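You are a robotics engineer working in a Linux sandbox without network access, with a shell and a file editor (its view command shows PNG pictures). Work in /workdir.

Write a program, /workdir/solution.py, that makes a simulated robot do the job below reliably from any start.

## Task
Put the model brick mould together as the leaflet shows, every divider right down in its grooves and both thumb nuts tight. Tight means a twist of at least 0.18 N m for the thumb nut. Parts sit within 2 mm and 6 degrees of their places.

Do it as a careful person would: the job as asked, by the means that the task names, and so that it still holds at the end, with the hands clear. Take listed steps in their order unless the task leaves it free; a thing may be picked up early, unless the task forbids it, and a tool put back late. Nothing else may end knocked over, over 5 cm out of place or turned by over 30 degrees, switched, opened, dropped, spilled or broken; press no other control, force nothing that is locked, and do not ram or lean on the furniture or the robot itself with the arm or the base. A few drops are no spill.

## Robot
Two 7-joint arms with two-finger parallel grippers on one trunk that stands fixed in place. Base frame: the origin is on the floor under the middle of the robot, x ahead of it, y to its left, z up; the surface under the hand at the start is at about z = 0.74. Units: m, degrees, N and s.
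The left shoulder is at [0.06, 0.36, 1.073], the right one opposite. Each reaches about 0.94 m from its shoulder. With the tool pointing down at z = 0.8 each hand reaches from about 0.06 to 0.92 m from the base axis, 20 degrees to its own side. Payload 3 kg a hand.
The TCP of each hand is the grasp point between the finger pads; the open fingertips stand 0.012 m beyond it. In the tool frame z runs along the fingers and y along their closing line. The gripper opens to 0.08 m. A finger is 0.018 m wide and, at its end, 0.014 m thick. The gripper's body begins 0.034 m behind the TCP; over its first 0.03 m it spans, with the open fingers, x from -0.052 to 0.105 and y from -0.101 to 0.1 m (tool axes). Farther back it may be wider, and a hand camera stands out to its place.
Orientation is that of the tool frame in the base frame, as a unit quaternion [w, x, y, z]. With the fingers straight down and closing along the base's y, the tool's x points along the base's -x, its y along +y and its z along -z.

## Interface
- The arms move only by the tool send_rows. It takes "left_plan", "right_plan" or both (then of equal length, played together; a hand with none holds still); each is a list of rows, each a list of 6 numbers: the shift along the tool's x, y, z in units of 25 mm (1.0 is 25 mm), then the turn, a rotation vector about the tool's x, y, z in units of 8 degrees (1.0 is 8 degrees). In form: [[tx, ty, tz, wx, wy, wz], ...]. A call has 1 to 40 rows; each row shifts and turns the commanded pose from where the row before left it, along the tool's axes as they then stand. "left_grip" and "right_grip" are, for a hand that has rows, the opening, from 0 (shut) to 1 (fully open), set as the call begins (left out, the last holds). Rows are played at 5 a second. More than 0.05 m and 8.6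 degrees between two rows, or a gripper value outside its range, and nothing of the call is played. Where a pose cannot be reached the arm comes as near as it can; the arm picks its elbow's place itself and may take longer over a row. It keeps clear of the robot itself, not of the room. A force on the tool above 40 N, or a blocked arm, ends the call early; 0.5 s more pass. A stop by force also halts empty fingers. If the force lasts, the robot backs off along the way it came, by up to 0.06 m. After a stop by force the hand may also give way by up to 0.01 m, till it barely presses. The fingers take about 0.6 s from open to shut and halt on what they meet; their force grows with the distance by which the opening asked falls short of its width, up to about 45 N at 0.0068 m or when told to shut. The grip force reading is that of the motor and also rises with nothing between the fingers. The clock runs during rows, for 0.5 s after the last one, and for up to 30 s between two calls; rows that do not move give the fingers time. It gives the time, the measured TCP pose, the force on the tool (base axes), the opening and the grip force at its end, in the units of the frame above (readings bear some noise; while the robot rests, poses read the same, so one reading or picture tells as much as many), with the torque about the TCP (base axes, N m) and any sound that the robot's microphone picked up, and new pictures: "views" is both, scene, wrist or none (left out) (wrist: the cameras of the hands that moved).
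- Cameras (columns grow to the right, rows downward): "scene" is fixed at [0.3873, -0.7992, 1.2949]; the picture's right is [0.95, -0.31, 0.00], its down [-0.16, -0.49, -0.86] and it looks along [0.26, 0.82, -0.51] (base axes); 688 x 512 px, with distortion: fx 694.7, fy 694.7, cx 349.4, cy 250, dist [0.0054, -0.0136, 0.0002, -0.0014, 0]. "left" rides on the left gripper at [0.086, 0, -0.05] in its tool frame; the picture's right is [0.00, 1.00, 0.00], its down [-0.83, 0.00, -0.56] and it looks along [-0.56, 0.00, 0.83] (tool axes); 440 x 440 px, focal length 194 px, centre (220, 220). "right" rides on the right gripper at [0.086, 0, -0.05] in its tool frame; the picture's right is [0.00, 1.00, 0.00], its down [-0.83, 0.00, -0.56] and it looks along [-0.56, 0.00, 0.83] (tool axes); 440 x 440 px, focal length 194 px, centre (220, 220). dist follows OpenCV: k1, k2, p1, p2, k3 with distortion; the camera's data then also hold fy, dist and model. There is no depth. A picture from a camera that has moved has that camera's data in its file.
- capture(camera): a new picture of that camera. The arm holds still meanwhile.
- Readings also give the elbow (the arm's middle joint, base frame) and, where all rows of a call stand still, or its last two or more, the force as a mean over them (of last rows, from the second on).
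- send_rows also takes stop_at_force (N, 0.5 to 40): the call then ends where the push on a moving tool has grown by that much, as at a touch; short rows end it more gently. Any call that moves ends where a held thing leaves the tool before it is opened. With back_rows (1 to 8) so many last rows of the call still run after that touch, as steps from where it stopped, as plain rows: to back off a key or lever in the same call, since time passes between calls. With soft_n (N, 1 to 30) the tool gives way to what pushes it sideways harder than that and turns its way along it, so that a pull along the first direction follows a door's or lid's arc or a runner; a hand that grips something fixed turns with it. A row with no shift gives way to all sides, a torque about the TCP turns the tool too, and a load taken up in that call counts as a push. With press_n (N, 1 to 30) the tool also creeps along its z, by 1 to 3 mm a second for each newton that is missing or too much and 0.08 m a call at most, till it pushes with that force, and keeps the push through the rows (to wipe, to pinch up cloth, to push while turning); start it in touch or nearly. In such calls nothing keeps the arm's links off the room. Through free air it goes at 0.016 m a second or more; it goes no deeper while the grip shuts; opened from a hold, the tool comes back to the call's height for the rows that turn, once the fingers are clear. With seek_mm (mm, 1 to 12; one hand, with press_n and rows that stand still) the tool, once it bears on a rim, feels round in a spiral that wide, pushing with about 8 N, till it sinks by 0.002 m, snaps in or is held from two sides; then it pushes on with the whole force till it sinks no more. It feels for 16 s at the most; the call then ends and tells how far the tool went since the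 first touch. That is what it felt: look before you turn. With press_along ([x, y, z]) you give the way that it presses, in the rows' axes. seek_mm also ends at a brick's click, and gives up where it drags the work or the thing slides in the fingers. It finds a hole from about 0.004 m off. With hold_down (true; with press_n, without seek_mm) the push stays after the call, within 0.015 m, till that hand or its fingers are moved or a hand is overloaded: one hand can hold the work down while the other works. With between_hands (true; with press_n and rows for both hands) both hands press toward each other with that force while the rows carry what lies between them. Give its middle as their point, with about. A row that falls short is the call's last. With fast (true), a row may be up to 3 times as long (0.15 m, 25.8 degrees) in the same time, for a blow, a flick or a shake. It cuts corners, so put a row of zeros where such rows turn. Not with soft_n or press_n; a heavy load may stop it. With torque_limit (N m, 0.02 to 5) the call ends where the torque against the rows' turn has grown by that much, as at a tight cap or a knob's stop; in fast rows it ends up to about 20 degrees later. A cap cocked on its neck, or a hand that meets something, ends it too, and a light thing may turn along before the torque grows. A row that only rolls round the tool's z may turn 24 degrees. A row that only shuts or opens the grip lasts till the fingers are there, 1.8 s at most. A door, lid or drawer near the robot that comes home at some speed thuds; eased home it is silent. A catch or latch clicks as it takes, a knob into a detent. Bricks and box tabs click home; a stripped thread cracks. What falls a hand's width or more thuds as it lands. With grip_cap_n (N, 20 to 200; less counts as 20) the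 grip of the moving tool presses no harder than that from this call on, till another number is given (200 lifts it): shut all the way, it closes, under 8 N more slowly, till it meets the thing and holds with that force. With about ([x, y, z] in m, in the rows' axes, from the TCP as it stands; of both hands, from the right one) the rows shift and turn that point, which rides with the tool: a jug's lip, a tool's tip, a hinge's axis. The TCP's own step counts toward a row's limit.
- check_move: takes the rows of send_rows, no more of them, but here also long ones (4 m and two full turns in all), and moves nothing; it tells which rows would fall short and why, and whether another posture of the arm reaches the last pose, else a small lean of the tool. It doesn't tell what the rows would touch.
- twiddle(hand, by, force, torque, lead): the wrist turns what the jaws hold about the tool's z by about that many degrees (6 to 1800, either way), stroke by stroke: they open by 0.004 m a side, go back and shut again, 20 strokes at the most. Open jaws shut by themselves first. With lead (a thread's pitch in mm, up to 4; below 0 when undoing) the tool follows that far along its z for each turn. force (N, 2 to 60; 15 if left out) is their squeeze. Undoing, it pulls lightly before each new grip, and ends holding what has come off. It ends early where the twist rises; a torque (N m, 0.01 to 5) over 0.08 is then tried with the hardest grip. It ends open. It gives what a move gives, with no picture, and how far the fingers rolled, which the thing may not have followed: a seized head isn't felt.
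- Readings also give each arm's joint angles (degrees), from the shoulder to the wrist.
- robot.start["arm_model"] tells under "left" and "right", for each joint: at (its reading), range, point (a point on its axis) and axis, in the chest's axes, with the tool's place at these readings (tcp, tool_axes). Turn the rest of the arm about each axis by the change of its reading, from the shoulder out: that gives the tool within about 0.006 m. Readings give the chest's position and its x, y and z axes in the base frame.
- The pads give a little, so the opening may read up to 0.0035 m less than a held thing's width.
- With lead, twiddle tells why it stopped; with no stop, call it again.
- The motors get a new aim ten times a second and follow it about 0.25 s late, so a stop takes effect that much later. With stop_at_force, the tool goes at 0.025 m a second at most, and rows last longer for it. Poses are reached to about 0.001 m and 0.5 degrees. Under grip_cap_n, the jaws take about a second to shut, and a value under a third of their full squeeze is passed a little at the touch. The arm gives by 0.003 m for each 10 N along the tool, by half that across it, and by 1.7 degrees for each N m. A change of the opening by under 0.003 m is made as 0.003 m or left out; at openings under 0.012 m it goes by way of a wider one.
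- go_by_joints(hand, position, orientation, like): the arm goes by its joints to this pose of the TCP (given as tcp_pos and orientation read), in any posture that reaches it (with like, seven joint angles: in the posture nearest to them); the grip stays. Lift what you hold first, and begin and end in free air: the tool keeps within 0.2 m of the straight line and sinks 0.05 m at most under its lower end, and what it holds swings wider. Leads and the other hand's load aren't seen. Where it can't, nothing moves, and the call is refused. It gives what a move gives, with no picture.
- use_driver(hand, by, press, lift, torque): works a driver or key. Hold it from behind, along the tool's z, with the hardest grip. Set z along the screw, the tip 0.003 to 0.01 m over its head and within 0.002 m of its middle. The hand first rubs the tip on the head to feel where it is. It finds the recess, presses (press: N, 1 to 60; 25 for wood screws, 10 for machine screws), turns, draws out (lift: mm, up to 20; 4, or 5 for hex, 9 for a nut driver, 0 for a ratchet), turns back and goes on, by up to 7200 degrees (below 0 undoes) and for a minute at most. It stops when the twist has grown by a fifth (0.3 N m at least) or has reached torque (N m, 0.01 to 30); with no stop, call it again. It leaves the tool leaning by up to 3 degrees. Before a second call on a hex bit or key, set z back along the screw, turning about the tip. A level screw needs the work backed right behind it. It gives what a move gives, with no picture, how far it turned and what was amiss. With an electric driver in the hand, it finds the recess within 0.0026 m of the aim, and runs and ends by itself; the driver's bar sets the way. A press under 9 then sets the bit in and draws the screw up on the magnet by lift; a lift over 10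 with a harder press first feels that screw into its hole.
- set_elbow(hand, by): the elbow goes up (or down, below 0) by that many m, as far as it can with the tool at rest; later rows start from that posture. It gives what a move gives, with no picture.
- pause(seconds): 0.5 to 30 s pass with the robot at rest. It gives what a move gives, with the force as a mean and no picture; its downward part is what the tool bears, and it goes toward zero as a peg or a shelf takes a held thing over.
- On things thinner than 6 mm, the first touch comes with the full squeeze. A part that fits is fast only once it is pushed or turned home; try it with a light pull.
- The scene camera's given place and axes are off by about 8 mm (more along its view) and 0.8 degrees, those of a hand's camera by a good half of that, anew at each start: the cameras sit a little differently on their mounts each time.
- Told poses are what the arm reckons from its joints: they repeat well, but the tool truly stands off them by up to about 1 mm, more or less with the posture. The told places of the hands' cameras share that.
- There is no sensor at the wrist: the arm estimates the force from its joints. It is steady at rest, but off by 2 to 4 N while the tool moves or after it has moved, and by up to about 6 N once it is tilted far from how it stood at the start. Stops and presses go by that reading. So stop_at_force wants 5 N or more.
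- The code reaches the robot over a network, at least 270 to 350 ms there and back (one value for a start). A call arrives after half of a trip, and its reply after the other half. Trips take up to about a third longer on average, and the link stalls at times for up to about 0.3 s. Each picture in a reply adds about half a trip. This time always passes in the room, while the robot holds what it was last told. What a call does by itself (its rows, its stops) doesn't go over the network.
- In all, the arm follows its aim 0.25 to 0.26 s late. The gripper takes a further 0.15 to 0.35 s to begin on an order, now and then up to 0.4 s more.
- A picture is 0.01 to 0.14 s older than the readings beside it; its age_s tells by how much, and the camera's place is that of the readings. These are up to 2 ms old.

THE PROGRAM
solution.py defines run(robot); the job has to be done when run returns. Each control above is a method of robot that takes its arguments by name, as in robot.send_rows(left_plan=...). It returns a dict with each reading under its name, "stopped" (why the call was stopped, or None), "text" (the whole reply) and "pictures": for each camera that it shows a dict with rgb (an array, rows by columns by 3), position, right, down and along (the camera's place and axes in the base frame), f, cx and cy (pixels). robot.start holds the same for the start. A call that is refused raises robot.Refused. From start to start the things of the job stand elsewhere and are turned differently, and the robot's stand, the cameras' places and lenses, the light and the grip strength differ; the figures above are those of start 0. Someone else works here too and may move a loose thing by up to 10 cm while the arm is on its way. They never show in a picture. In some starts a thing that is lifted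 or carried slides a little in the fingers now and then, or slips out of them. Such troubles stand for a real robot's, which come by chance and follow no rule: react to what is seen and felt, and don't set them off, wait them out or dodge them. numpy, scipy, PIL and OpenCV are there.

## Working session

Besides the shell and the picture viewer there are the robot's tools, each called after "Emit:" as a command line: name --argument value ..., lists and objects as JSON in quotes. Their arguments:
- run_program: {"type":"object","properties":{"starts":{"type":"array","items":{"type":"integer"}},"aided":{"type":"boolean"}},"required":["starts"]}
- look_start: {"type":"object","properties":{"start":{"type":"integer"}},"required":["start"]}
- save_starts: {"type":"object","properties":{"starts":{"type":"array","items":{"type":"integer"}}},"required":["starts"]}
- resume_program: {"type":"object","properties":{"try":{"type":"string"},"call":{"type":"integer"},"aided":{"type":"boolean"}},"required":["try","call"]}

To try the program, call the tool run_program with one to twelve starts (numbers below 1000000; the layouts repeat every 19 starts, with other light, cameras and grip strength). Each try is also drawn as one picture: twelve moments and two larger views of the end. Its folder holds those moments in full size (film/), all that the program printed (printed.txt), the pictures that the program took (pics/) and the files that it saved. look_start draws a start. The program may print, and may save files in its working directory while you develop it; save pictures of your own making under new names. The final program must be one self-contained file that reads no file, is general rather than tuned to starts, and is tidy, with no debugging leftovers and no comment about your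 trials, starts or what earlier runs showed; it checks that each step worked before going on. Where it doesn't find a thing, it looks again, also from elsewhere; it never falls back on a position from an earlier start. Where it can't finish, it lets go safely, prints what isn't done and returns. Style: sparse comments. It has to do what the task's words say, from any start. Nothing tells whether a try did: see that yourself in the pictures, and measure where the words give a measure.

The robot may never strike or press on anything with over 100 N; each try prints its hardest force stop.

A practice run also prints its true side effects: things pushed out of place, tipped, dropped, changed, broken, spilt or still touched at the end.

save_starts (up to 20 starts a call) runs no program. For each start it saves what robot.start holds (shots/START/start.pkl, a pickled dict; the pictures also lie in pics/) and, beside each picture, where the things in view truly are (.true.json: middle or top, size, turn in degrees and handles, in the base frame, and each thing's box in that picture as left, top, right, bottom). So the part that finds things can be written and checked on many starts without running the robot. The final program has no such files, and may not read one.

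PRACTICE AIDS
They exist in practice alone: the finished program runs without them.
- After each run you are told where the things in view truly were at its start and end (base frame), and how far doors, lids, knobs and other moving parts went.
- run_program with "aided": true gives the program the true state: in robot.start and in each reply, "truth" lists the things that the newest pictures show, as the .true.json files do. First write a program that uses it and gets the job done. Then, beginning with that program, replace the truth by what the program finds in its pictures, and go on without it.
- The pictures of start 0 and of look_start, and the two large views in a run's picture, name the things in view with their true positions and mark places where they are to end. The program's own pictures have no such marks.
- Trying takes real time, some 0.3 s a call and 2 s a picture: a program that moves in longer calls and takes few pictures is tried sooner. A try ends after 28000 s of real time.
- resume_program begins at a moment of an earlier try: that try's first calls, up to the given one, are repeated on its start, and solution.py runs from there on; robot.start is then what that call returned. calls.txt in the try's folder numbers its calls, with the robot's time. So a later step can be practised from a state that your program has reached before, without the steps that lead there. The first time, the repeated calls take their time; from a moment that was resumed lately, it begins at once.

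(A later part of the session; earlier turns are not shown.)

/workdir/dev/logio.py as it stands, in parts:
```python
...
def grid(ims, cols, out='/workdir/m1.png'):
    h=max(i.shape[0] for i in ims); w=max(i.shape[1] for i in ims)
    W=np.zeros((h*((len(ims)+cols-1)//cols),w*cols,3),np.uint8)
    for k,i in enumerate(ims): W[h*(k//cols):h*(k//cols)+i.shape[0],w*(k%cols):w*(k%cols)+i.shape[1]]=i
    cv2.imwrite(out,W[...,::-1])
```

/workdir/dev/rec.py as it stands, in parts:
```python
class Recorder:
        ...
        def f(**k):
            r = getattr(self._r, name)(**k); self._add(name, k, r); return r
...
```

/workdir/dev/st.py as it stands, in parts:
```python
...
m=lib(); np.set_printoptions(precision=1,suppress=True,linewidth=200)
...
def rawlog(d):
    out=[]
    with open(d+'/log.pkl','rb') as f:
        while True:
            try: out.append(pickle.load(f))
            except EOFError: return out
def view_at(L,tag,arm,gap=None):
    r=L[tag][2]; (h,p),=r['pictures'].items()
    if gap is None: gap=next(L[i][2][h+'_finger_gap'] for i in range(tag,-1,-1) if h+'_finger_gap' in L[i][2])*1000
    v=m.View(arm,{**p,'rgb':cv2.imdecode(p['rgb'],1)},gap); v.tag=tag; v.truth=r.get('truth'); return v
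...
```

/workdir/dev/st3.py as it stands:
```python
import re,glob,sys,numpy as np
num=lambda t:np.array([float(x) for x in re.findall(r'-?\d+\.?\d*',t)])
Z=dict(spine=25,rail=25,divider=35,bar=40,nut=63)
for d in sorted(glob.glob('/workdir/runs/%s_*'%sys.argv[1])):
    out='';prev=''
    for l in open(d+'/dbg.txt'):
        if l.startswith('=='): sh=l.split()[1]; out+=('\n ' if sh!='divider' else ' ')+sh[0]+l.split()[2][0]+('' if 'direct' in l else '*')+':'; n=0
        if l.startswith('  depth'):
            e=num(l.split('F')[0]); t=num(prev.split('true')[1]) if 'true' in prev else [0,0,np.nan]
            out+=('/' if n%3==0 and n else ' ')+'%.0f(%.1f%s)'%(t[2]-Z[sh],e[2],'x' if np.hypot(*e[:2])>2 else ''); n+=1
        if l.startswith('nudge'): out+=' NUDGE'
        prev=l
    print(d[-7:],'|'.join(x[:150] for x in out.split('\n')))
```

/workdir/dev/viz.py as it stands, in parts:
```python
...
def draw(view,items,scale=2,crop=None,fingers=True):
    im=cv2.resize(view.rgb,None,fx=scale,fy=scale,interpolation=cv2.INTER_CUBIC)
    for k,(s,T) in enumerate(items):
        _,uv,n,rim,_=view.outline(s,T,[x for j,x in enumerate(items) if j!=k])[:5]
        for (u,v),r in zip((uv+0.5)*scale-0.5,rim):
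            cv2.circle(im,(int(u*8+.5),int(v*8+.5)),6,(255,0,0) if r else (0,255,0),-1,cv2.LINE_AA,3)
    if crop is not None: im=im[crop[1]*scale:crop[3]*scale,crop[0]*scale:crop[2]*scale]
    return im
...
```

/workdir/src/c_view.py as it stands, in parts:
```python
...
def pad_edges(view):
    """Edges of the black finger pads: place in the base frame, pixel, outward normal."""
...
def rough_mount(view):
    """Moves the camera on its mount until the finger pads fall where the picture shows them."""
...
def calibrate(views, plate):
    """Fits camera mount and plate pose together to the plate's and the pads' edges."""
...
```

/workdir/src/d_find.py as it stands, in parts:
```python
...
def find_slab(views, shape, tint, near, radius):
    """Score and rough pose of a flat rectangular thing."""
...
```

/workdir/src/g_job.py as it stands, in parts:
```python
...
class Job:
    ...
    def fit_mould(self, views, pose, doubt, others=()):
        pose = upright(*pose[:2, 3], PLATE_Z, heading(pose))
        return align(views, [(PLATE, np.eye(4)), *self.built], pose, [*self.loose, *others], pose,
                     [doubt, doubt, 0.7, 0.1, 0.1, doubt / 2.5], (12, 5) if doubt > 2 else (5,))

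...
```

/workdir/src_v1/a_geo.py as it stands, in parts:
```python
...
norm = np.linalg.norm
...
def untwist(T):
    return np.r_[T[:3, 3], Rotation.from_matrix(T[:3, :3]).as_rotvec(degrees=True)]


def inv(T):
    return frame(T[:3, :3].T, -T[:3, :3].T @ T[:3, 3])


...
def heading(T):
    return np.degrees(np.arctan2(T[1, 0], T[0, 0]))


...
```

View /workdir/start0/pics/000_scene.png

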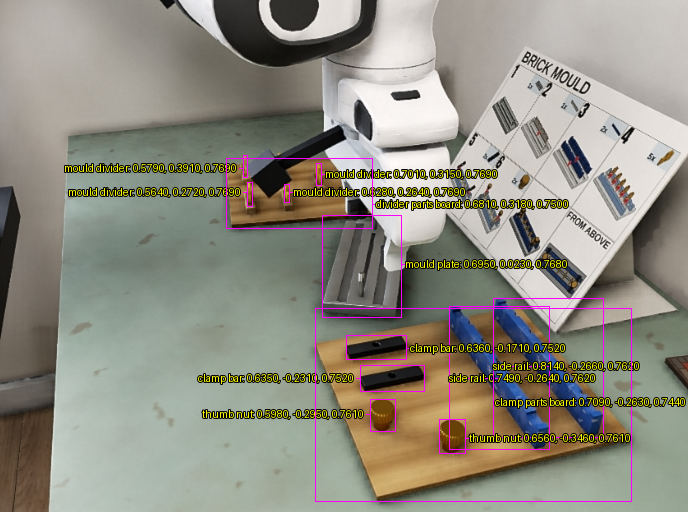

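```bash
cd /workdir; python3 dev/st3.py 011; echo; cut -c1-210 runs/011_start20/dbg.txt | head -120
```

```text
start19 | sl: 0(0.9)| rr: 1(1.1) NUDGE| rr: 3(3.2) 3(3.1) 3(3.1)/2(2.8) 0(1.1) dl: 0(0.2) dl: 1(-0.2) dl: 1(1.0) dl: 0(-0.1) dl: 0(0.7)| br: 1(-0.2)| bl: 18(16.5) 18(16.1) 18(16.1)/18(15.9) 18(15.8) 18(15.8)/18(15.9) 18(15.9) 18(15.9)/18(15.7) 18(15.7) 18(15.8x)| bl: 5(3.8) 1(-0.3)| nr: 3(7.2)| nr*:| nl: 3(6.7)
start20 | sl:| sl: 3(4.7) 2(3.7) 0(1.4)/0(1.2)| rr: 2(3.0) -0(0.9) NUDGE| rr: 0(0.8) NUDGE dl: 0(0.6) dl: 0(0.0) dl: 0(0.1) dl: 0(0.0) dl: 1(0.4)| br: 1(-0.6)| br: 1(-0.3)| nr: 3(7.3)| nr: 3(6.6)
start22 | sl: 3(7.1) 3(7.3) 3(7.2)/0(5.0) 0(4.7) 0(4.9)/0(4.9) 0(4.9) 0(4.9)/1(5.2) 0(4.9) 0(5.0)| sr: 1(0.9)| rr: -0(1.7) 0(2.0) 0(2.2)/2(3.8) 2(3.1) 0(1.7)/0(2.2) 0(1.9) 0(1.9)/-0(1.1) NUDGE| rr: 0(1.0) dl: 0(0.5) dl: -0(0.2) dl: 0(-0.1) dl: 0(-0.0) dl: 0(0.2)| br: 1(-0.6)| bl: 18(16.2) 18(15.9) 18(15.7x)/18(15.4) 18(15.4) 18(15.4)/18(15.4) 18(15.3) 18(15.4)/18(15.4) 18(15.3) 18(15.3x)| bl: 18(14.8) 18(14.7) 18(14.6)/18(14.5) 18(14.5) 18(14.4)/18(14.4) 18(14.2) 18(14.3)/18(14.2) 18(14.2) 18(14.2)| bl: 18(14.7) 18(14.6) 18(14.5)/18(14.5) 18(14.4) 18(14.5)/18(14.4) 18(14.4) 18(14.5)/18(14.3) 18(14.5) 18(14.5x)| bl: 18(16.3) 18(16.2) 1(-1.2)| nr: 3(7.4)| nr*:| nl: 3(6.8)
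start26 | sl: 0(1.4) 0(1.3)| rr: 3(3.3) 3(3.4) 3(3.3)/5(5.2) 3(2.9) 3(2.8)/3(3.1) 3(2.7) 0(0.8) NUDGE| rr: 0(1.0) dl: 1(0.3) dl: 0(0.2) dl: 1(-0.1) dl: 1(0.3) dl: 0(0.2)| br: 0(-0.7)| br: 18(15.9) 18(16.0) 18(15.8)/18(15.8) 18(15.4) 18(15.4)/18(15.3) 18(15.0) 18(14.9x)/18(14.9) 18(14.7) 7(3.8x)| br: 18(16.3) 1(-0.8)| nr: 3(7.5)| nr: 3(7.0)
start27 | sl: 0(2.6) 0(3.7) 0(3.8)/0(4.2) 0(4.0) 0(4.6)/0(4.2) 0(5.0) 0(5.5)/0(4.5) 0(4.2) 0(4.2)| sr: 3(3.6) 0(1.5) 0(1.4)/2(3.5) 0(1.4) 0(1.5)/0(1.3)| rr: 1(1.1) NUDGE| rr: 0(0.9) NUDGE dl: 0(0.2) dl: 0(0.5) dl: 1(0.2) dl: 1(0.1) dl: 0(0.4)| br: 1(-0.6)| br*:| bl: 1(0.4)| nr:| nr: 3(7.4)| nr*:| nl: 3(7.2)
start29 | sl: 0(1.2)| rr: 3(3.3) 3(4.1) 0(2.3)/4(5.8) 3(4.6) 3(4.5)/0(2.5) 0(2.8) 0(2.9)/1(2.9) 0(3.0) 0(3.0)| rr:| rr: 4(6.3) 0(2.5) -0(2.0)/0(2.2) 0(2.4) 0(2.9)/2(3.9) 0(2.5) 0(2.7)/3(3.8) 0(2.5) 0(2.2)| rr: 2(3.9) 0(2.2) 0(2.1)/2(4.5) 2(4.4) 0(2.7)/1(2.0) 0(2.5) 0(2.6)/0(2.5) 0(2.5) 0(1.9)| rr: 5(6.3) 0(2.4) 0(2.7)/3(4.3) 3(4.8) 3(4.3)/1(2.4) 0(2.4) 0(2.3)/0(2.5) 0(2.4) 0(2.4)| rr: 3(4.5) 3(4.3) 3(4.9)/0(2.4) 0(2.7) 0(2.4)/4(6.2) 2(4.4) 0(2.1)/0(2.3) 0(2.4) 0(2.3)
start31 
start35 | sl: 2(3.7) 0(1.7) 0(1.7)/3(4.2) 3(3.8) 0(1.7)/2(3.5) 0(2.4) 0(1.6)/0(1.6) 0(1.5) 0(1.6)| sr: 3(6.1) 0(4.2) 0(4.2)/1(4.3) 0(4.3) 0(4.3)/0(4.4) 0(4.4) 0(4.4)/0(4.5) 0(4.6) 0(4.6)| sr: 0(2.3) 0(3.9) 0(4.0)/3(6.4) 0(4.2) 0(4.2x)/0(4.6) 0(4.2x) 0(4.2x)/0(4.3) 0(4.2) 0(4.2)| sr: 3(4.4) 3(5.1) 3(5.0)/3(5.7) 3(6.8) 3(6.9)/3(6.6) 3(6.8) 2(6.8)/3(7.1) 0(4.7) 0(4.7)| sr: 3(6.9) 0(4.3) 0(4.3)/3(4.6) 2(3.9) 2(4.1)/2(4.0) 0(4.4) 0(4.5)/0(4.5) 0(4.5) 0(4.8)

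setup right 0.8380242 [722.5 -22.5 740.8] -97.49 [-1.5 -3.1 -4.   0.2 -0.3  0.3] [0.4 0.3 0.4 0.4]
board 0.7970257 [ 762.7 -316.6  740. ] 178.74 0.89
setup left 0.84830093 [723.5 -23.6 739.5] -97.52 [-2.6 -3.4  6.7  0.1  0.2 -0.1] [0.4 0.4 0.3 0.5]
board 0.7586464 [736.1 266.1 739.9] -3.58 0.87
leaflet [928. -28. 740.] 0.00
found divider [687.4 208.5 769.7] 0 hull 0.83 q 0.61
found divider [630.  333.3 769.7] 0 hull 0.83 q 0.58
found divider [695.3 329.  769.3] 0 hull 0.82 q 0.62
found divider [756.7 264.4 769.4] 0 hull 0.76 q 0.59
found divider [622.5 212.8 769.3] 0 hull 0.65 q 0.55
found spine [834.5 259.6 764.9] 12 hull 0.68 q 0.72
found rail [ 803.5 -317.5  762.5] 0 hull 0.77 q 0.90
found rail [ 868.8 -318.9  762.3] 0 hull 0.74 q 0.92
found nut [ 651.6 -349.6  761.5] 0 hull 0.89 q 0.83
found nut [ 711.2 -401.3  761.5] 0 hull 0.87 q 0.81
found bar [ 689.8 -224.7  752.5] 0 hull 0.82 q 0.94
found bar [ 688.5 -285.   752.4] 0 hull 0.82 q 0.93
== spine left direct 73.90
pick spine left 36 False q 0.89 [ 0.6  2.5  3.6 11.5  0.8 -0.5] hand [832.6 259.6 776.3 -93.1   5.9   0.4] open 20 [ 0.  0. 26.]
  near q 0.91 0.93 [ 0.9  0.1 -1.   0.5 -0.9  0. ] [ 0.5  0.3 -1.2  1.2 -0.4  0. ]
!! the spine needs another grasp
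== spine left direct 114.00
pick spine left 40 False q 0.97 [ 0.7  0.   4.7 -1.  -1.7  0. ] hand [831.3 260.8 778.2 -93.6  -0.8   0. ] open 20 [ 0.  0. 26.]
  near q 1.01 1.01 [ 0.4  0.1 -0.4 -0.2 -0.   0. ] [ 0.3  0.  -1.3 -0.  -0.7  0. ]
  shut left 1.5 3.60 rival 1.00
  load 48 [-0.1 -0.1  2.8 -0.  -1.7 -0.1] q 0.49
  plate [-1.1 -0.3 -0.  -0.   0.1  0.1] q 0.60 | plate err [-1.9  1.1 -0. ] rel err [-0.5 -0.5  3.1] true [-23.3  -0.   78. ]
  load 50 [-0.4 -0.1  2.7 -0.1 -1.3 -0.1] q 0.40
  load 50 [-0.4 -0.2  0.1 -0.3 -3.9 -0. ] q 0.39
  plate [ 0.   0.   0.   0.   0.1 -0.1] q 0.52 | plate err [-1.9  1.1  0. ] rel err [-0.  -0.7  2.9] true [-0.2  1.  32. ]
  stop left 140.90 [-0.5 -0.6  6.5] [1.2, 0.7, 0.6] 3.60 stopped in row 7 (left hand): the force on the tool changed by as much as was asked; the c
  load 53 [-0.3 -0.1  2.4 -0.1 -1.3 -0.1] q 0.42
  plate [ 0.7  0.1  0.1 -0.1 -0.  -0. ] q 0.42 | plate err [-1.1  1.2  0.2] rel err [-1.7 -0.7  2.4] true [ 0.8  1.1 28. ]
  depth [-0.9  0.4  4.7] F [1.2, 0.7, 0.6]
  stop left 148.50 [ 0.3  0.4 -0.4] [-4.0, 2.5, 9.4] 3.60 None
  load 55 [-0.6  0.   3.1  0.1 -2.2 -0.2] q 0.42
  plate [ 0.4 -0.2  0.3 -0.   0.   0. ] q 0.41 | plate err [-0.7  0.9  0.4] rel err [-1.1 -0.2  2.4] true [-0.2  1.  27. ]
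  depth [-1.3  0.8  3.7] F [-4.0, 2.5, 9.4]
  stop left 156.00 [ 0.2 -0.3 -2.1] [-2.7, 2.1, 9.8] 3.60 None
  load 57 [-0.7 -0.   3.3  0.2 -1.3 -0.1] q 0.43
  plate [ 0.1  0.1 -0.2 -0.  -0.  -0. ] q 0.39 | plate err [-0.5  0.   0.2] rel err [-1.2  0.6  2.1] true [-0. -0. 25.]
  depth [-1.3  0.6  1.4] F [-2.7, 2.1, 9.8]
  load 60 [-1.  -0.   4.   0.3 -1.8  0. ] q 0.53
  plate [-1.4 -0.1 -0.4  0.  -0.   0. ] q 0.63 | plate err [-1.9 -0.1 -0.2] rel err [0.  0.1 1.3] true [-24.3  -0.2  77. ]
  load 62 [-1.1  0.   4.8  0.3 -2.2  0.1] q 0.40
  plate [ 0.   0.2  0.2  0.  -0.   0.1] q 0.49 | plate err [-1.9  0.2 -0. ] rel err [0.8 1.1 0.4] true [-0.  0. 34.]
  load 65 [-0.8 -0.1  3.6  0.3 -1.4  0.1] q 0.43
  plate [ 1.3  0.   0.1 -0.   0.  -0.1] q 0.37 | plate err [-0.6  0.2  0.1] rel err [-0.5  0.3  1.9] true [-1.  -0.1 25. ]
  depth [-1.5  0.1  1.2] F [0.2, 1.5, 3.4]
judge spine 68 [-0.3 -0.1  0.3 -0.4 -0.  -0. ] apart 0.5 q [0.32, 0.05, -0.1] | plate err [-0.6  0.2  0.1] rel err [-0.2 -0.1  1. ] true [-0. -0. 25.]
judge spine 72 [-0.1  0.2 -0.2 -0.   0.3 -0.1] apart 0.6 q [0.46, 0.11, 0.02] | plate err [-0.6  0.2  0.1] rel err [-0.1  0.2  0.5] true [-0. -0. 25.]
== rail right direct 40.60
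pick rail right 75 True q 0.83 [ 1.  -0.4  0.7 -0.   0.   0. ] hand [ 803.5 -317.5  776.5   88.7   -0.     0. ] open 28 [ 0.   0.  28.5]
  near q 0.80 0.81 [-0.5 -0.2 -0.  -0.  -0.   0. ] [ 0.3 -0.1  0.3 -0.  -0.  -0. ]
  shut left 1.4 11.50 rival 0.95
  load 83 [-0.2  0.   0.4 -0.1  0.4  0.1] q 0.90
  plate [ 0.1 -0.7 -0.2 -0.  -0.1  0. ] q 0.57 | plate err [-0.5 -0.5 -0.1] rel err [0.9 0.3 1.2] true [ 24.4 -25.1  83. ]
  load 85 [-0.8  0.  -0.4 -0.1  0.2  0.1] q 0.74
  plate [-0.3  0.1  0.3 -0.1 -0.  -0. ] q 0.46 | plate err [-0.8 -0.4  0.2] rel err [1.3 0.2 1.8] true [ -1.7 -25.5  32.9]
  stop right 219.10 [ 0.2 -1.   3.8] [1.2, 0.7, 0.8] 11.50 stopped in row 7 (right hand): the force on the tool changed by as much as was asked; the 
  load 88 [-1.  -0.  -0.3 -0.  -0.5  0. ] q 0.65
  plate [ 0.4 -0.1  0.1  0.   0.   0.1] q 0.34 | plate err [-0.4 -0.6  0.3] rel err [0.2 0.6 1.7] true [ -0.8 -25.4  26.9]
  depth [-0.5  0.3  3. ] F [1.2, 0.7, 0.8]
  stop right 226.70 [ 0.2  0.2 -1.6] [-1.8, -0.9, 7.7] 11.50 None
  load 90 [-1.   0.  -0.3  0.   0.2 -0.1] q 0.63
  plate [-0.6  0.1 -0.2 -0.  -0.  -0. ] q 0.35 | plate err [-1.  -0.5  0.1] rel err [0.9 0.5 1.7] true [ -0.7 -25.4  24.9]
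  depth [0.2 0.2 0.9] F [-1.8, -0.9, 7.7]
judge rail 93 [ 0.3  0.   0.2  0.2 -0.   0.1] apart 0.5 q [0.56] | plate err [-1.  -0.5  0.1] rel err [1.1 0.4 1. ] true [ -0.7 -25.4  24.9]
judge spine 97 [  0.6   3.1   1.1 -12.9  -0.   -0. ] apart 6.5 q [0.13, 0.32, -0.04] | plate err [-1.  -0.5  0.1] rel err [0.9 1.1 0.7] true [-0.3  1.9 26. ]
nudge right [ 0.6  6.3 40.9] [768.2 -48.  820.7  82.6 -34.9  -0. ]
judge spine 103 [ 0.6 -0.2 -0.2  0.1  0.2 -0.1] apart 0.9 q [0.46, 0.07, 0.1] | plate err [-1.  -0.5  0.1] rel err [0.5 0.9 0.5] true [ 0.1 -1.1 25. ]
== rail right direct 254.50
pick rail right 105 True q 0.79 [-0.6 -0.8  0.7 -0.   0.   0. ] hand [ 867.9 -318.9  776.2  -91.3   11.    -0. ] open 28 [ 0.   0.  28.5]
  near q 0.75 0.74 [ 0.4  0.2  0.5 -0.   0.   0. ] [ 0.3  0.1  0.2 -0.   0.  -0. ]
  shut left 1.6 11.50 rival 0.92
  load 113 [ 0.2 -0.1 -2.4 -0.1 -0.2 -0. ] q 0.87
  plate [ 0.7 -0.4 -0.1  0.2  0.   0. ] q 0.56 | plate err [-0.3 -0.9  0. ] rel err [0.2 1.  1.3] true [25.1 23.5 86. ]
  load 115 [ 0.3 -0.1 -2.5 -0.3 -0.1 -0. ] q 0.68
  plate [-0.5  0.   0.1  0.1  0.  -0. ] q 0.38 | plate err [-0.8 -0.9  0.1] rel err [0.7 0.9 1.3] true [-0.2 24.2 33. ]
  load 118 [ 0.4 -0.1 -2.5 -0.3 -0.2 -0. ] q 0.64
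  plate [-0.1  0.   0.2  0.  -0.1 -0.2] q 0.21 | plate err [-0.9 -0.9  0.3] rel err [0.5 0.4 1.6] true [-0.4 25.2 25. ]
  depth [0.2 0.6 0.8] F [-1.4, -0.3, 3.3]
judge rail 121 [-0.2 -0.3 -0.1 -0.1 -0.1  0.1] apart 0.6 q [0.63] | plate err [-0.9 -0.9  0.3] rel err [0.6 0.1 0.6] true [-0.4 25.2 25. ]
judge spine 125 [ 0.3 -3.1  0.5 13.7  0.1 -0.1] apart 6.7 q [0.09, -0.07, 0.41] | plate err [-0.9 -0.9  0.3] rel err [ 0.9 -0.   0.2] true [-0.6 -3.1 26. ]
nudge right [ 0.3 -6.5 40.3] [743.4 -45.  820.5  82.3 -35.1   0. ]
judge spine 131 [ 0.9  0.1 -1.   0.2  0.1 -0. ] apart 1.5 q [0.47, 0.04, 0.01] | plate err [-0.9 -0.9  0.3] rel err [ 0.9  0.1 -0.3] true [ 0.  0. 25.]
== divider left direct 189.80
pick divider left 134 True q 0.57 [ 0.6  0.4  0.1  0.3 -0.  -0.6] hand [687.4 208.5 788.2  -3.2  -0.    0. ] open 36 [ 0.  0. 38.]
  near q 0.64 0.65 [-0.1 -0.4  0.5  0.2  0.   0.4] [-0.1  0.1  1.  -0.1  0.   0.2]
  shut left 1.2 19.40 rival 0.25
  load 142 [-0.1  0.1 -0.2  0.  -0.7 -0.1] q 0.59
  plate [-1.3  1.3  0.1 -0.3  0.1  0.2] q 0.55 | plate err [-2.2  0.4  0.5] rel err [0.8 0.8 0.1] true [13.3 -2.5 89. ]
  load 144 [-0.   0.  -0.3  0.1 -0.6 -0. ] q 0.53
  plate [-0.  -0.   0.  -0.1  0.   0. ] q 0.53 | plate err [-2.3  0.4  0.5] rel err [0.8 0.3 1.1] true [37.2 -0.4 62.1]
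  load 147 [-0.1 -0.  -0.2  0.2 -0.4 -0.2] q 0.28
  load 147 [-0.2 -0.  -0.1  0.2 -0.2 -0.3] q 0.28
  plate [-0.1 -0.2 -0.4  0.1 -0.1  0. ] q 0.43 | plate err [-2.4  0.2  0.1] rel err [0.8 0.6 1.1] true [37.3 -0.3 35. ]
  depth [0.1 0.3 0.6] F [-0.8, 1.2, 4.8]
judge divider 150 [ 0.3  0.1  0.1 -0.3  0.3  0.3] apart 0.5 q [0.52] | plate err [-2.4  0.2  0.1] rel err [0.6 0.6 0.6] true [37.3 -0.3 35. ]
== divider left direct 365.60
pick divider left 154 True q 0.58 [ 0.1  0.2  0.5  0.4 -0.  -0.3] hand [622.5 212.8 787.8  -3.4  -0.    0. ] open 36 [ 0.  0. 38.]
  near q 0.65 0.65 [ 0.2 -0.2  0.4 -0.1  0.   0. ] [ 0.2  0.1  0.6 -0.2 -0.  -0. ]
  shut left 1.0 19.40 rival 0.25
  load 162 [-0.1 -0.   0.2  0.1  0.2  0. ] q 0.57
  plate [ 0.4  0.1  0.2  0.  -0.   0. ] q 0.55 | plate err [-2.   0.3  0.3] rel err [ 0.4 -0.   0.7] true [-26.3   0.5  87. ]
  load 164 [-0.3  0.   0.2  0.1  0.4  0. ] q 0.55
  plate [-0.3  0.1 -0.  -0.   0.  -0. ] q 0.49 | plate err [-2.3  0.3  0.3] rel err [0.5 0.1 0.7] true [-0.  -0.1 63. ]
  load 167 [-0.2 -0.   0.2  0.2  0.4  0. ] q 0.28
  load 167 [ 0.3 -0.1 -0.1  0.2 -0.   0.1] q 0.27
  plate [ 0.4 -0.3  0.6  0.1  0.  -0.1] q 0.38 | plate err [-1.9  0.   0.9] rel err [0.3 0.6 0.5] true [-0.  0. 35.]
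  depth [0.2 0.6 0. ] F [-0.3, 1.5, 5.0]
judge divider 170 [ 0.6 -0.3  0.1  0.1  0.1  0.1] apart 0.8 q [0.47] | plate err [-1.9  0.   0.9] rel err [0.3 0.6 0.6] true [-0.  0. 35.]
== divider left direct 406.80
pick divider left 174 True q 0.53 [ 0.4  1.1  0.4  0.4  0.  -0.5] hand [756.7 264.4 787.9  -3.3   0.   -0. ] open 36 [ 0.  0. 38.]
  near q 0.57 0.59 [ 0.1 -0.6  0.4 -0.2  0.   0.3] [ 0.   0.1  0.9 -0.2  0.   0. ]
  shut left 0.7 19.40 rival 0.24
  load 182 [-0.   0.   0.2  0.  -0.   0.1] q 0.62
  plate [ 0.4  0.1 -0.8 -0.  -0.   0.1] q 0.57 | plate err [-1.6  0.1  0.2] rel err [-0.1  0.2  0.5] true [-63.5  -0.3  89. ]
  load 184 [-0.   0.   0.3 -0.   0.1  0.1] q 0.59
  plate [-0.2  0.1  0.4 -0.   0.  -0. ] q 0.52 | plate err [-1.8  0.2  0.6] rel err [-0.1  0.4  0.7] true [-38.2  -1.   62. ]
```

```bash
cd /workdir; grep -h '^setup' runs/011_start*/dbg.txt runs/010_start*/dbg.txt; grep -c . runs/011_start*/dbg.txt; cut -c1-200 runs/011_start29/dbg.txt | sed -n 1,50p
```

```text
setup right 0.83287024 [694.3  24.3 741.2] -115.54 [ 2.3 -5.6 -2.7  0.   0.3  0.1] [0.5 0.4 0.4 0.4]
setup left 0.8492144 [695.8  22.5 740. ] -115.74 [-1.5  2.1 -4.2 -0.2  0.4  0.3] [0.5 0.5 0.4 0.3]
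setup right 0.8380242 [722.5 -22.5 740.8] -97.49 [-1.5 -3.1 -4.   0.2 -0.3  0.3] [0.4 0.3 0.4 0.4]
setup left 0.84830093 [723.5 -23.6 739.5] -97.52 [-2.6 -3.4  6.7  0.1  0.2 -0.1] [0.4 0.4 0.3 0.5]
setup right 0.84016913 [660.2  74.  740.8] -110.39 [-4.7 -2.7  4.1 -0.2 -0.2  0.2] [0.5 0.4 0.4 0.4]
setup left 0.8123877 [659.1  74.2 740.1] -110.38 [ 0.9  1.1 -2.5 -0.  -0.5 -0.3] [0.4 0.4 0.3 0.4]
setup right 0.8578039 [665.1 -27.9 741.1] -77.36 [-2.7  0.2  0.2  0.2 -0.1 -0.3] [0.4 0.3 0.4 0.4]
setup left 0.8104367 [665.6 -26.9 740. ] -77.33 [-1.1 -0.7  7.1  0.1  0.1 -0.1] [0.3 0.4 0.3 0.4]
setup right 0.85095084 [715.7  51.4 740.9] -96.91 [ 2.   0.4  2.8 -0.3  0.6 -0.4] [0.4 0.3 0.4 0.5]
setup left 0.8057729 [715.5  49.7 740. ] -96.64 [ 0.1 -1.4  0.7  0.6 -0.1 -0.2] [0.3 0.4 0.2 0.4]
setup right 0.8480132 [674.5 101.1 740.4] -101.21 [-0.9  3.9 -4.1 -0.3 -0.2  0.2] [ 0.4  0.3  0.3 -0.2]
setup right 0.8413511 [676.6 101.4 740.3] -100.82 [-1.6  3.7 -3.7 -0.4  0.1  0. ] [0.4 0.4 0.4 0.3]
setup left 0.8495269 [677.5 101.9 739.9] -101.24 [ 3.  -0.8 -0.4 -0.  -0.1 -0.1] [0.4 0.5 0.3 0.5]
setup right 0.83490205 [668.3  83.7 740.6] -92.00 [-0.5  2.   5.3  0.1 -0.2 -0.4] [0.3 0.3 0.4 0.5]
setup left 0.81919336 [668.7  84.3 740.8] -92.02 [-3.5 -4.1 -4.6 -0.1 -0.5 -0. ] [0.3 0.4 0.2 0.4]
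setup left 0.7821573 [669.1  84.3 742.4] -91.89 [-3.8 -4.  -4.4 -0.1 -0.4 -0.1] [0.3 0.4 0.2 0.4]
setup left 0.81741875 [669.4  84.4 742.2] -91.71 [-4.1 -4.1 -4.4 -0.2 -0.3 -0.2] [0.3 0.4 0.2 0.4]
setup left 0.7734449 [669.4  84.3 742.1] -91.75 [-4.1 -4.  -4.4 -0.1 -0.3 -0.1] [0.3 0.4 0.2 0.4]
setup right 0.8685209 [674.8 109.3 740.9] -75.15 [ -2.2  -3.2 -11.5  -0.3   0.2  -0.1] [0.3 0.3 0.3 0.4]
setup left 0.8791085 [674.4 107.2 739.8] -75.34 [ 1.9 -8.4 -7.2 -0.4  0.  -0. ] [0.3 0.4 0.2 0.4]
setup right 0.8327238 [694.4  24.2 741.2] -115.56 [ 2.3 -5.6 -2.6  0.   0.3  0.1] [0.5 0.3 0.3 0.4]
setup left 0.8487478 [695.8  22.5 740. ] -115.71 [-1.6  2.  -4.2 -0.2  0.5  0.3] [0.4 0.5 0.3 0.3]
setup right 0.8378793 [660.2  74.  740.8] -110.40 [-4.6 -2.7  4.1 -0.2 -0.3  0.2] [0.4 0.3 0.3 0.3]
setup left 0.8137424 [659.1  74.2 740. ] -110.35 [ 0.8  1.2 -2.5 -0.  -0.4 -0.4] [0.4 0.4 0.3 0.3]
setup right 0.8578421 [665.  -27.8 741.1] -77.35 [-2.7  0.2  0.2  0.2 -0.1 -0.3] [0.3 0.2 0.4 0.4]
setup left 0.8121079 [665.6 -26.9 740.1] -77.30 [-1.1 -0.6  7.1  0.2  0.1 -0.1] [0.3 0.3 0.2 0.3]
runs/011_start19/dbg.txt:300
runs/011_start20/dbg.txt:206
runs/011_start22/dbg.txt:610
runs/011_start26/dbg.txt:301
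runs/011_start27/dbg.txt:331
runs/011_start29/dbg.txt:396
runs/011_start31/dbg.txt:6
runs/011_start35/dbg.txt:403
setup right 0.8480132 [674.5 101.1 740.4] -101.21 [-0.9  3.9 -4.1 -0.3 -0.2  0.2] [ 0.4  0.3  0.3 -0.2]
setup right 0.8413511 [676.6 101.4 740.3] -100.82 [-1.6  3.7 -3.7 -0.4  0.1  0. ] [0.4 0.4 0.4 0.3]
board 0.7827924 [ 707.1 -177.4  739.8] -175.00 0.52
setup left 0.8495269 [677.5 101.9 739.9] -101.24 [ 3.  -0.8 -0.4 -0.  -0.1 -0.1] [0.4 0.5 0.3 0.5]
board 0.77472353 [690.1 394.6 740.1] -8.06 1.00
leaflet [880.   87.9 740. ] 2.00
found divider [654.3 460.7 769.4] 0 hull 0.86 q 0.68
found divider [710.3 391.4 769.7] 0 hull 0.81 q 0.59
found divider [589.4 469.6 769.4] 0 hull 0.81 q 0.63
found divider [572.6 350.2 769.3] 0 hull 0.65 q 0.49
found divider [637.3 340.8 769.3] 0 hull 0.65 q 0.63
found spine [785.2 380.6 764.5] 0 hull 0.72 q 0.68
found rail [ 812.  -168.9  761.7] 0 hull 0.84 q 0.74
found rail [ 746.6 -174.   761.5] 0 hull 0.78 q 0.66
found nut [ 598.  -224.1  760.4] 0 hull 0.87 q 0.70
found nut [ 662.3 -269.5  760.8] 0 hull 0.86 q 0.64
found bar [622.4 -94.1 750.9] 0 hull 0.85 q 0.78
found bar [ 627.4 -154.9  750.5] 0 hull 0.71 q 0.72
== spine left direct 94.80
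pick spine left 46 True q 0.82 [ 1.2  0.6 -0.1 -0.1  0.  -0.2] hand [785.2 380.6 776.  -98.    0.2   0. ] open 20 [ 0.  0. 26.]
  near q 0.92 0.85 [-0.2 -0.3  0.6  0.1  0.1 -0. ] [-0.2 -0.2  0.7 -0.   0.1  0.1]
  shut left 0.6 3.90 rival 0.84
  load 54 [-0.2  0.1  0.1  0.   0.1  0.1] q 0.46
  plate [-0.7 -0.1 -0.6 -0.   0.   0.2] q 0.64 | plate err [-1.6 -0.9 -0.5] rel err [-0.1 -0.4  0.6] true [-24.6   0.3  84. ]
  load 56 [-0.2  0.2 -1.  -0.   0.3  0.1] q 0.36
  load 56 [-0.2  0.2 -1.1 -0.4  0.4  0.1] q 0.37
  plate [ 0.1 -0.   0.5 -0.   0.1 -0.1] q 0.52 | plate err [-1.5 -0.9 -0.1] rel err [0.  0.2 1.8] true [-0.1 -0.  34. ]
  load 59 [-0.2  0.1 -1.   0.1  0.2  0.2] q 0.40
  load 59 [-0.2  0.1 -1.   0.3  0.3  0.2] q 0.40
  plate [ 0.7  0.  -0.1  0.  -0.  -0.1] q 0.32 | plate err [-0.8 -0.9 -0.2] rel err [-0.9  0.4  1.9] true [-0.  0. 25.]
  depth [-0.9  0.4  1.2] F [-1.3, 2.7, 8.6]
judge spine 62 [ 0.2  0.   0.2 -0.6 -0.2  0.1] apart 0.6 q [0.28, 0.07, 0.03] | plate err [-0.8 -0.9 -0.2] rel err [0.2 0.  0.9] true [-0.  0. 25.]
judge spine 66 [-0.1  0.2 -0.6 -0.1  0.1  0.1] apart 0.8 q [0.41, 0.1, -0.01] | plate err [-0.8 -0.9 -0.2] rel err [-0.1  0.2  0.1] true [-0.  0. 25.]
== rail right direct 62.20
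pick rail right 69 True q 0.76 [5.1 0.4 1.6 0.  0.  0.3] hand [ 746.6 -174.   775.5   94.6    0.     0. ] open 28 [ 0.   0.  28.5]
  near q 0.81 0.76 [ 0.3 -0.3  0.5 -0.  -0.  -0. ] [ 0.3 -0.2  0.2 -0.  -0.  -0. ]
  shut left 3.8 11.70 rival 0.96
  load 77 [ 0.2 -0.   0.2 -0.1 -0.1 -0.2] q 0.93
  plate [ 4.1  1.   0.  -0.1 -0.1  0.4] q 0.51 | plate err [ 3.3  0.1 -0.1] rel err [ 1.2 -0.2  0.1] true [ 19.4 -26.9  84. ]
  load 79 [ 0.2 -0.  -0.2 -0.1  0.1 -0.2] q 0.64
  plate [-0.1  0.3 -0.  -0.1  0.  -0. ] q 0.40 | plate err [ 3.2  0.4 -0.1] rel err [ 2.  -0.9  0.7] true [ -1.4 -24.8  34. ]
  load 82 [ 0.2 -0.  -0.7 -0.1 -0.5 -0.4] q 0.52
  plate [ 0.2  0.3 -0.3  0.   0.  -0.1] q 0.29 | plate err [ 3.4  0.7 -0.5] rel err [ 0.9 -0.4  1.1] true [ -1.3 -24.8  28. ]
  depth [-0.4 -0.1  3.3] F [-5.4, -3.5, 6.0]
  stop right 210.80 [0.9 3.7 5.4] [-4.2, -2.9, 7.7] 11.70 None
  load 84 [ 0.1 -0.  -1.1 -0.1 -1.  -0.5] q 0.52
  plate [ 0.   0.4 -0.5  0.  -0.1 -0.2] q 0.30 | plate err [ 3.4  1.  -1. ] rel err [ 0.9 -0.8  1.8] true [ -1.2 -24.7  28. ]
  depth [-0.4 -0.5  4.1] F [-4.2, -2.9, 7.7]
  stop right 218.30 [ 0.2 -0.4 -2.8] [-6.5, -4.8, 7.6] 11.70 None
  load 86 [ 0.1 -0.1 -1.8 -0.1 -0.5 -0.5] q 0.53
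```

```bash
cd /workdir; export OMP_NUM_THREADS=1 OPENBLAS_NUM_THREADS=1; cat > dev/c1.py <<'E'
from st import *
def setups(d):
    L=rawlog(d); caps=[(i,k['camera']) for i,(n,k,r) in enumerate(L) if n=='capture']
    names=[l.split()[1] for l in open(d+'/dbg.txt') if l.startswith('setup')]
    out=[];j=0
    for a,n in enumerate(names):
        out.append((n,[t for t,_ in caps[j:j+5]])); j+=5
        if a+1<len(names) and names[a+1]!=n: j+=3
    return L,out
def truth_plate(L):
    for n,k,r in L:
        for t in r.get('truth') or []:
            if t['name']=='mould plate': return t
def start(L,name,tags):
    arm=types.SimpleNamespace(name=name,mount=m.MOUNT,bias=0.0)
    wide=view_at(L,tags[0],arm); arm.table_colour=np.log(np.median(wide.smooth[:120],(0,1))+4)
    m.rough_mount(wide); score,plate=m.find_slab([wide],m.PLATE,'grey',m.CENTRE,300)
    job=m.Job.__new__(m.Job); job.built=[]; job.loose=[]
    plate=job.fit_mould([wide],plate,4).pose
    return job,arm,wide,[view_at(L,t,arm) for t in tags[1:]],plate
if __name__=='__main__':
    d=glob.glob('/workdir/runs/011_start'+sys.argv[1])[0]; L,S=setups(d); print(truth_plate(L))
    name,tags=S[int(sys.argv[2])]
    job,arm,wide,V,plate=start(L,name,tags); print(m.untwist(m.inv(m.MOUNT)@arm.mount),plate[:3,3],m.heading(plate))
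    plate=m.calibrate(V,plate); print(m.untwist(m.inv(m.MOUNT)@arm.mount),plate[:3,3],m.heading(plate),[m.untwist(v.drift)[:3] for v in V])
    ims=[]
    for v in V:
        im=draw(v,[(m.PLATE,plate)],2)
        for u,w in (m.pad_edges(v)[1]+.5)*2-.5: cv2.circle(im,(int(u*8),int(w*8)),6,(255,255,0),-1,cv2.LINE_AA,3)
        ims.append(im[:700])
    grid(ims,2)
E
cd dev; python3 c1.py 29 1
```

```text
{'name': 'mould plate', 'centre': [0.678, 0.101, 0.768], 'size': [0.24, 0.1, 0.055], 'yaw': -101.0, 'tilt': 0, 'foot_top_z': [0.74, 0.795]}
[-1.5  4.3 -4.6  0.   0.   0. ] [672.  101.3 741.7] -100.79618349594732
[-1.1  3.9 -4.1 -0.3 -0.1  0.2] [674.6 101.2 740.4] -101.13425265424347 [array([ 0.1,  0.1, -0.1]), array([ 0.1, -0. , -0.1]), array([ 0.1,  0.2, -0.2]), array([ 0.3, -0.5,  0.2])]
```

View /workdir/m1.png

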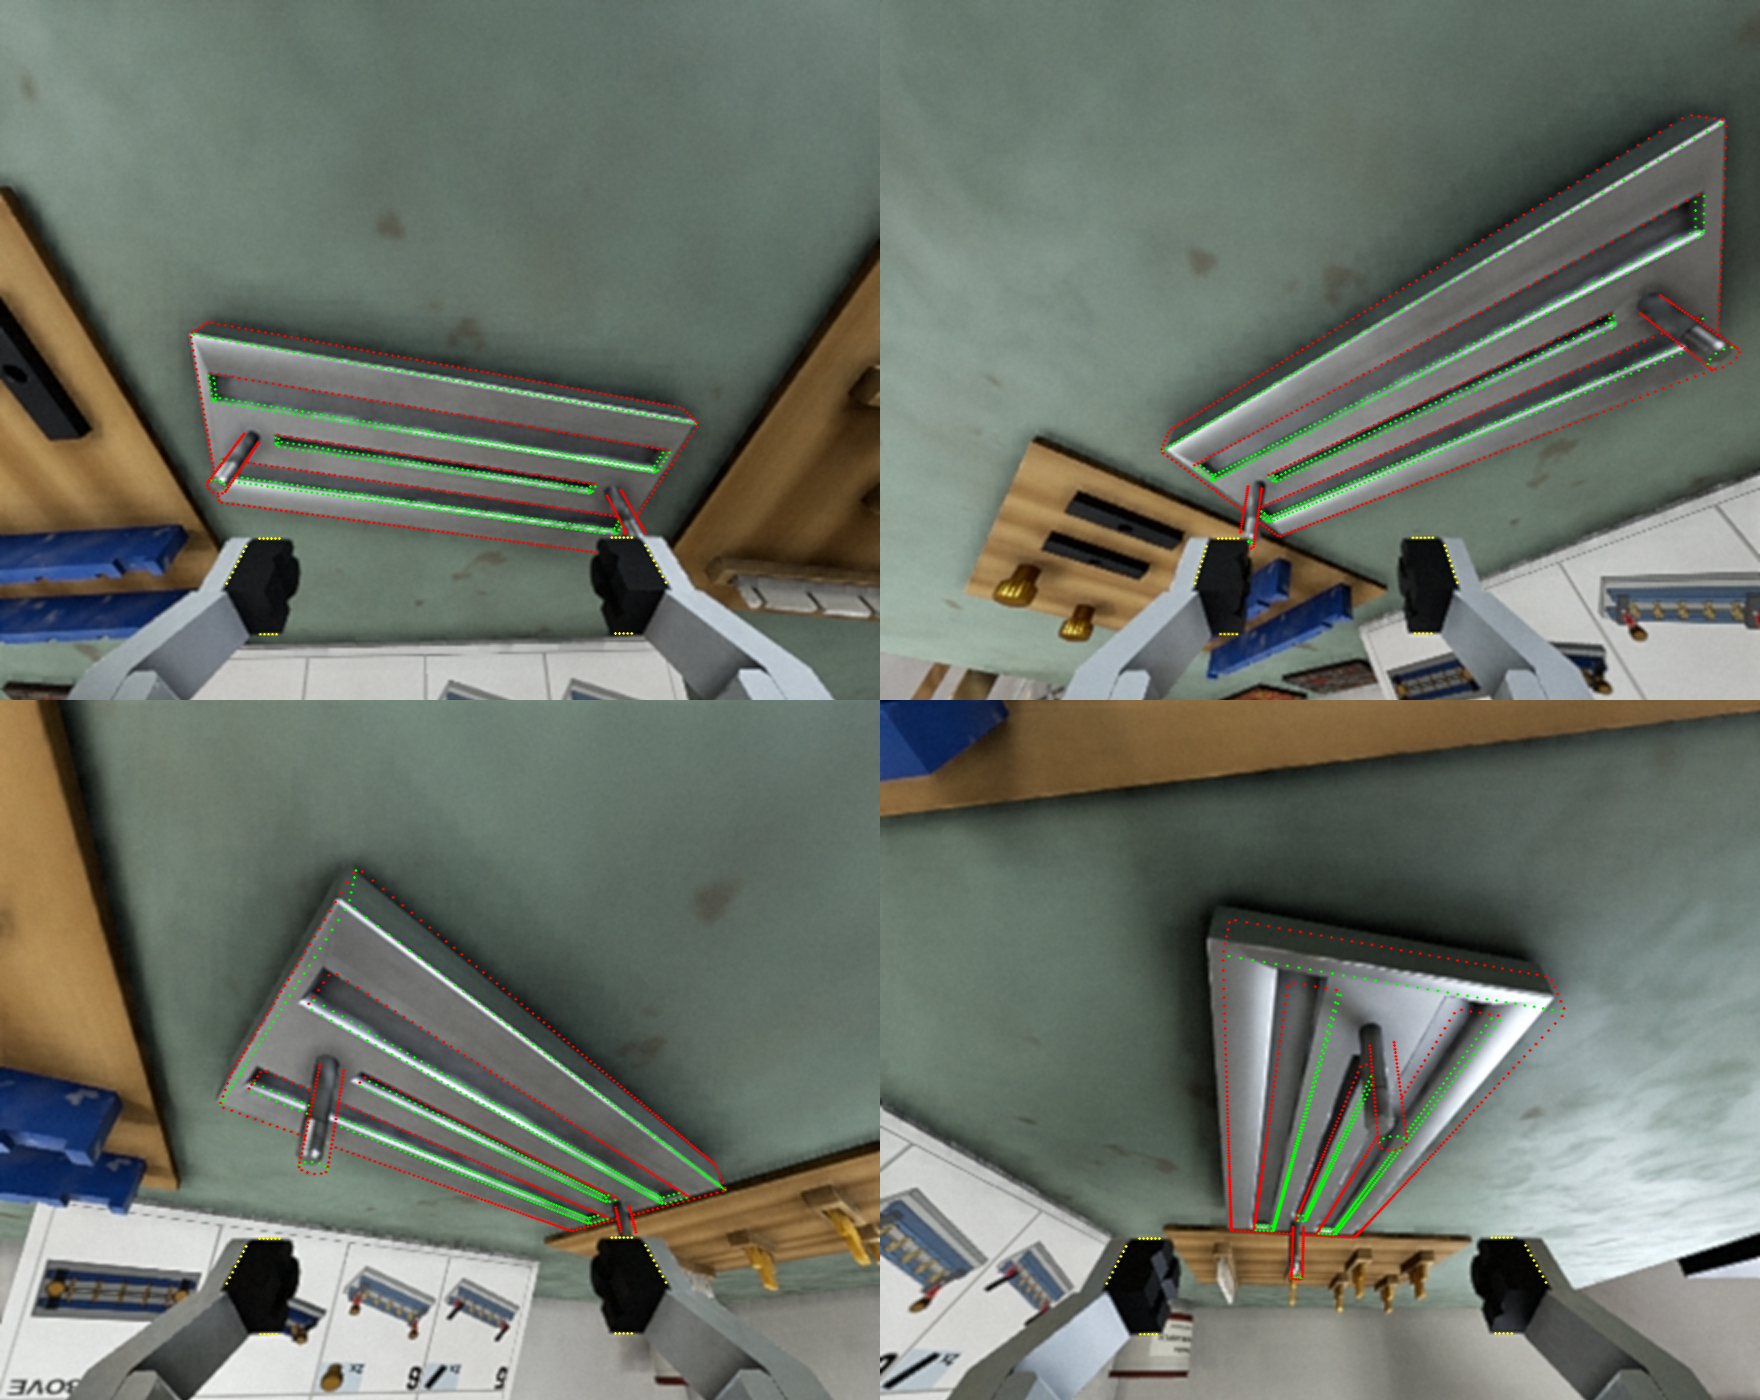

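```bash
cd /workdir/dev; export OMP_NUM_THREADS=1 OPENBLAS_NUM_THREADS=1; cat > c2.py <<'E'
from c1 import *
def reg(job,v,plate,doubt):
    fit=job.fit_mould([v],plate,doubt); v.drift=m.inv(v.tool)@plate@m.inv(fit.pose)@v.hand; return fit
for d in RUNS[int(sys.argv[1])::2]:
    L,S=setups(d); t=np.array(truth_plate(L)['centre'])*1000
    for name,tags in S[:3]:
        job,arm,wide,V,plate0=start(L,name,tags); m0=arm.mount
        for mode in (0,1):
            arm.mount=m0; arm.bias=0; plate=plate0
            for v in V: v.drift=np.eye(4)
            if mode:
                for v in V: reg(job,v,plate,5)
            plate=m.calibrate(V,plate); arm.bias+=plate[2,3]-m.PLATE_Z
            fits=[job.fit_mould([v],plate,.5) for v in V]
            print(d[-2:],name[0],mode,'plate',(plate[:3,3]-t)[:2],'%.1f'%plate[2,3],'mount',m.untwist(m.inv(m.MOUNT)@arm.mount),'q',np.array([f.quality*100 for f in fits]).round(),'drift',np.array([m.norm(v.drift[:3,3]) for v in V]))
E
(python3 c2.py 0 > /tmp/a.txt & python3 c2.py 1 > /tmp/b.txt; wait); cat /tmp/a.txt /tmp/b.txt
```

```text
19 r 0 plate [-0.7  1.3] 741.2 mount [ 2.3 -5.6 -2.7  0.   0.3  0.1] q [51. 40. 40. 41.] drift [0.1 0.4 0.4 0.2]
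19 r 1 plate [-0.7  1.3] 741.2 mount [ 2.3 -5.6 -2.7  0.   0.3  0.1] q [51. 40. 40. 41.] drift [0.1 0.4 0.4 0.2]
19 l 0 plate [ 0.8 -0.5] 740.0 mount [-1.5  2.1 -4.2 -0.2  0.4  0.3] q [53. 49. 37. 33.] drift [0.2 0.3 0.4 0.1]
19 l 1 plate [ 0.8 -0.5] 740.0 mount [-1.5  2.1 -4.2 -0.2  0.4  0.3] q [52. 49. 37. 33.] drift [0.2 0.3 0.4 0.1]
22 r 0 plate [ 0.2 -1. ] 740.8 mount [-4.7 -2.7  4.1 -0.2 -0.2  0.2] q [46. 36. 38. 39.] drift [0.2 0.4 0.1 0.6]
22 r 1 plate [ 0.2 -1. ] 740.8 mount [-4.7 -2.7  4.1 -0.2 -0.2  0.2] q [46. 36. 39. 38.] drift [0.2 0.4 0.1 0.6]
22 l 0 plate [-0.9 -0.8] 740.1 mount [ 0.9  1.1 -2.5 -0.  -0.5 -0.4] q [43. 44. 31. 36.] drift [0.2 0.4 0.3 0.4]
22 l 1 plate [-0.9 -0.8] 740.1 mount [ 0.9  1.1 -2.5 -0.  -0.5 -0.4] q [43. 44. 31. 36.] drift [0.2 0.4 0.3 0.4]
27 r 0 plate [0.7 0.4] 740.9 mount [ 2.   0.4  2.8 -0.3  0.6 -0.4] q [37. 33. 42. 51.] drift [0.4 0.2 0.4 0.5]
27 r 1 plate [0.7 0.4] 740.9 mount [ 1.9  0.4  2.8 -0.3  0.6 -0.4] q [37. 33. 41. 51.] drift [0.4 0.2 0.4 0.5]
27 l 0 plate [ 0.5 -1.3] 740.0 mount [ 0.1 -1.4  0.7  0.6 -0.1 -0.2] q [29. 36. 21. 43.] drift [0.1 0.4 0.2 0.7]
27 l 1 plate [ 0.5 -1.3] 740.0 mount [ 0.1 -1.4  0.7  0.6 -0.  -0.2] q [29. 37. 21. 44.] drift [0.1 0.4 0.2 0.7]
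35 r 0 plate [0.8 1.3] 740.9 mount [ -2.2  -3.2 -11.5  -0.3   0.2  -0.1] q [28. 26. 34. 35.] drift [0.4 0.2 0.3 0.2]
35 r 1 plate [0.9 1.2] 741.0 mount [ -2.2  -3.3 -11.5  -0.4   0.2  -0.1] q [28. 27. 35. 35.] drift [0.4 0.2 0.4 0.3]
35 l 0 plate [ 0.4 -0.8] 739.8 mount [ 1.8 -8.4 -7.2 -0.4  0.  -0. ] q [34. 37. 23. 43.] drift [0.1 0.3 0.2 0.2]
35 l 1 plate [ 0.4 -0.8] 740.0 mount [ 1.8 -8.4 -7.2 -0.4  0.  -0. ] q [34. 37. 24. 43.] drift [0.2 0.3 0.3 0.2]
20 r 0 plate [0.5 1.5] 740.8 mount [-1.5 -3.1 -4.   0.2 -0.3  0.3] q [39. 31. 41. 43.] drift [0.2 0.3 0.5 0.3]
20 r 1 plate [0.5 1.5] 740.8 mount [-1.5 -3.1 -4.   0.2 -0.3  0.3] q [39. 31. 41. 43.] drift [0.2 0.3 0.5 0.3]
20 l 0 plate [1.5 0.4] 739.6 mount [-2.6 -3.4  6.7  0.1  0.2 -0.1] q [41. 43. 34. 52.] drift [0.3 0.4 0.4 0.6]
20 l 1 plate [1.5 0.5] 739.6 mount [-2.7 -3.5  6.7  0.   0.2 -0.1] q [41. 44. 35. 51.] drift [0.3 0.5 0.3 0.6]
26 r 0 plate [-0.9  0.1] 741.1 mount [-2.7  0.2  0.2  0.2 -0.1 -0.3] q [36. 26. 41. 45.] drift [0.3 0.2 0.4 0.2]
26 r 1 plate [-0.9  0.1] 741.1 mount [-2.7  0.2  0.2  0.2 -0.1 -0.3] q [36. 26. 41. 44.] drift [0.3 0.2 0.4 0.3]
26 l 0 plate [-0.4  1.1] 740.0 mount [-1.  -0.7  7.1  0.1  0.1 -0.1] q [34. 39. 26. 40.] drift [0.1 0.3 0.2 0.4]
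26 l 1 plate [-0.4  1.1] 740.0 mount [-1.  -0.7  7.1  0.1  0.1 -0.1] q [34. 38. 25. 40.] drift [0.1 0.3 0.1 0.4]
29 r 0 plate [-3.5  0.1] 740.4 mount [-0.9  3.8 -4.1 -0.3 -0.2  0.2] q [ 38.  29.  29. -25.] drift [0.2 0.2 0.3 0.6]
29 r 1 plate [-0.8 -0.7] 738.1 mount [-1.   3.7 -3.4 -0.5 -0.2  0.1] q [41. 35. 42. 37.] drift [0.4 0.7 0.1 0.8]
29 r 0 plate [-3.4  0.2] 740.4 mount [-1.1  3.9 -4.1 -0.3 -0.1  0.2] q [ 40.  29.  30. -25.] drift [0.2 0.1 0.3 0.6]
29 r 1 plate [-1.  -0.8] 738.2 mount [-1.   3.7 -3.4 -0.5 -0.2  0.1] q [43. 35. 41. 38.] drift [0.5 0.8 0.2 0.8]
29 l 0 plate [-0.5  0.9] 739.9 mount [ 3.  -0.8 -0.4 -0.  -0.1 -0.1] q [43. 46. 34. 51.] drift [0.3 0.5 0.1 0.8]
29 l 1 plate [-0.5  0.9] 739.9 mount [ 2.9 -0.8 -0.4 -0.  -0.1 -0.1] q [43. 46. 34. 51.] drift [0.3 0.5 0.1 0.9]
```

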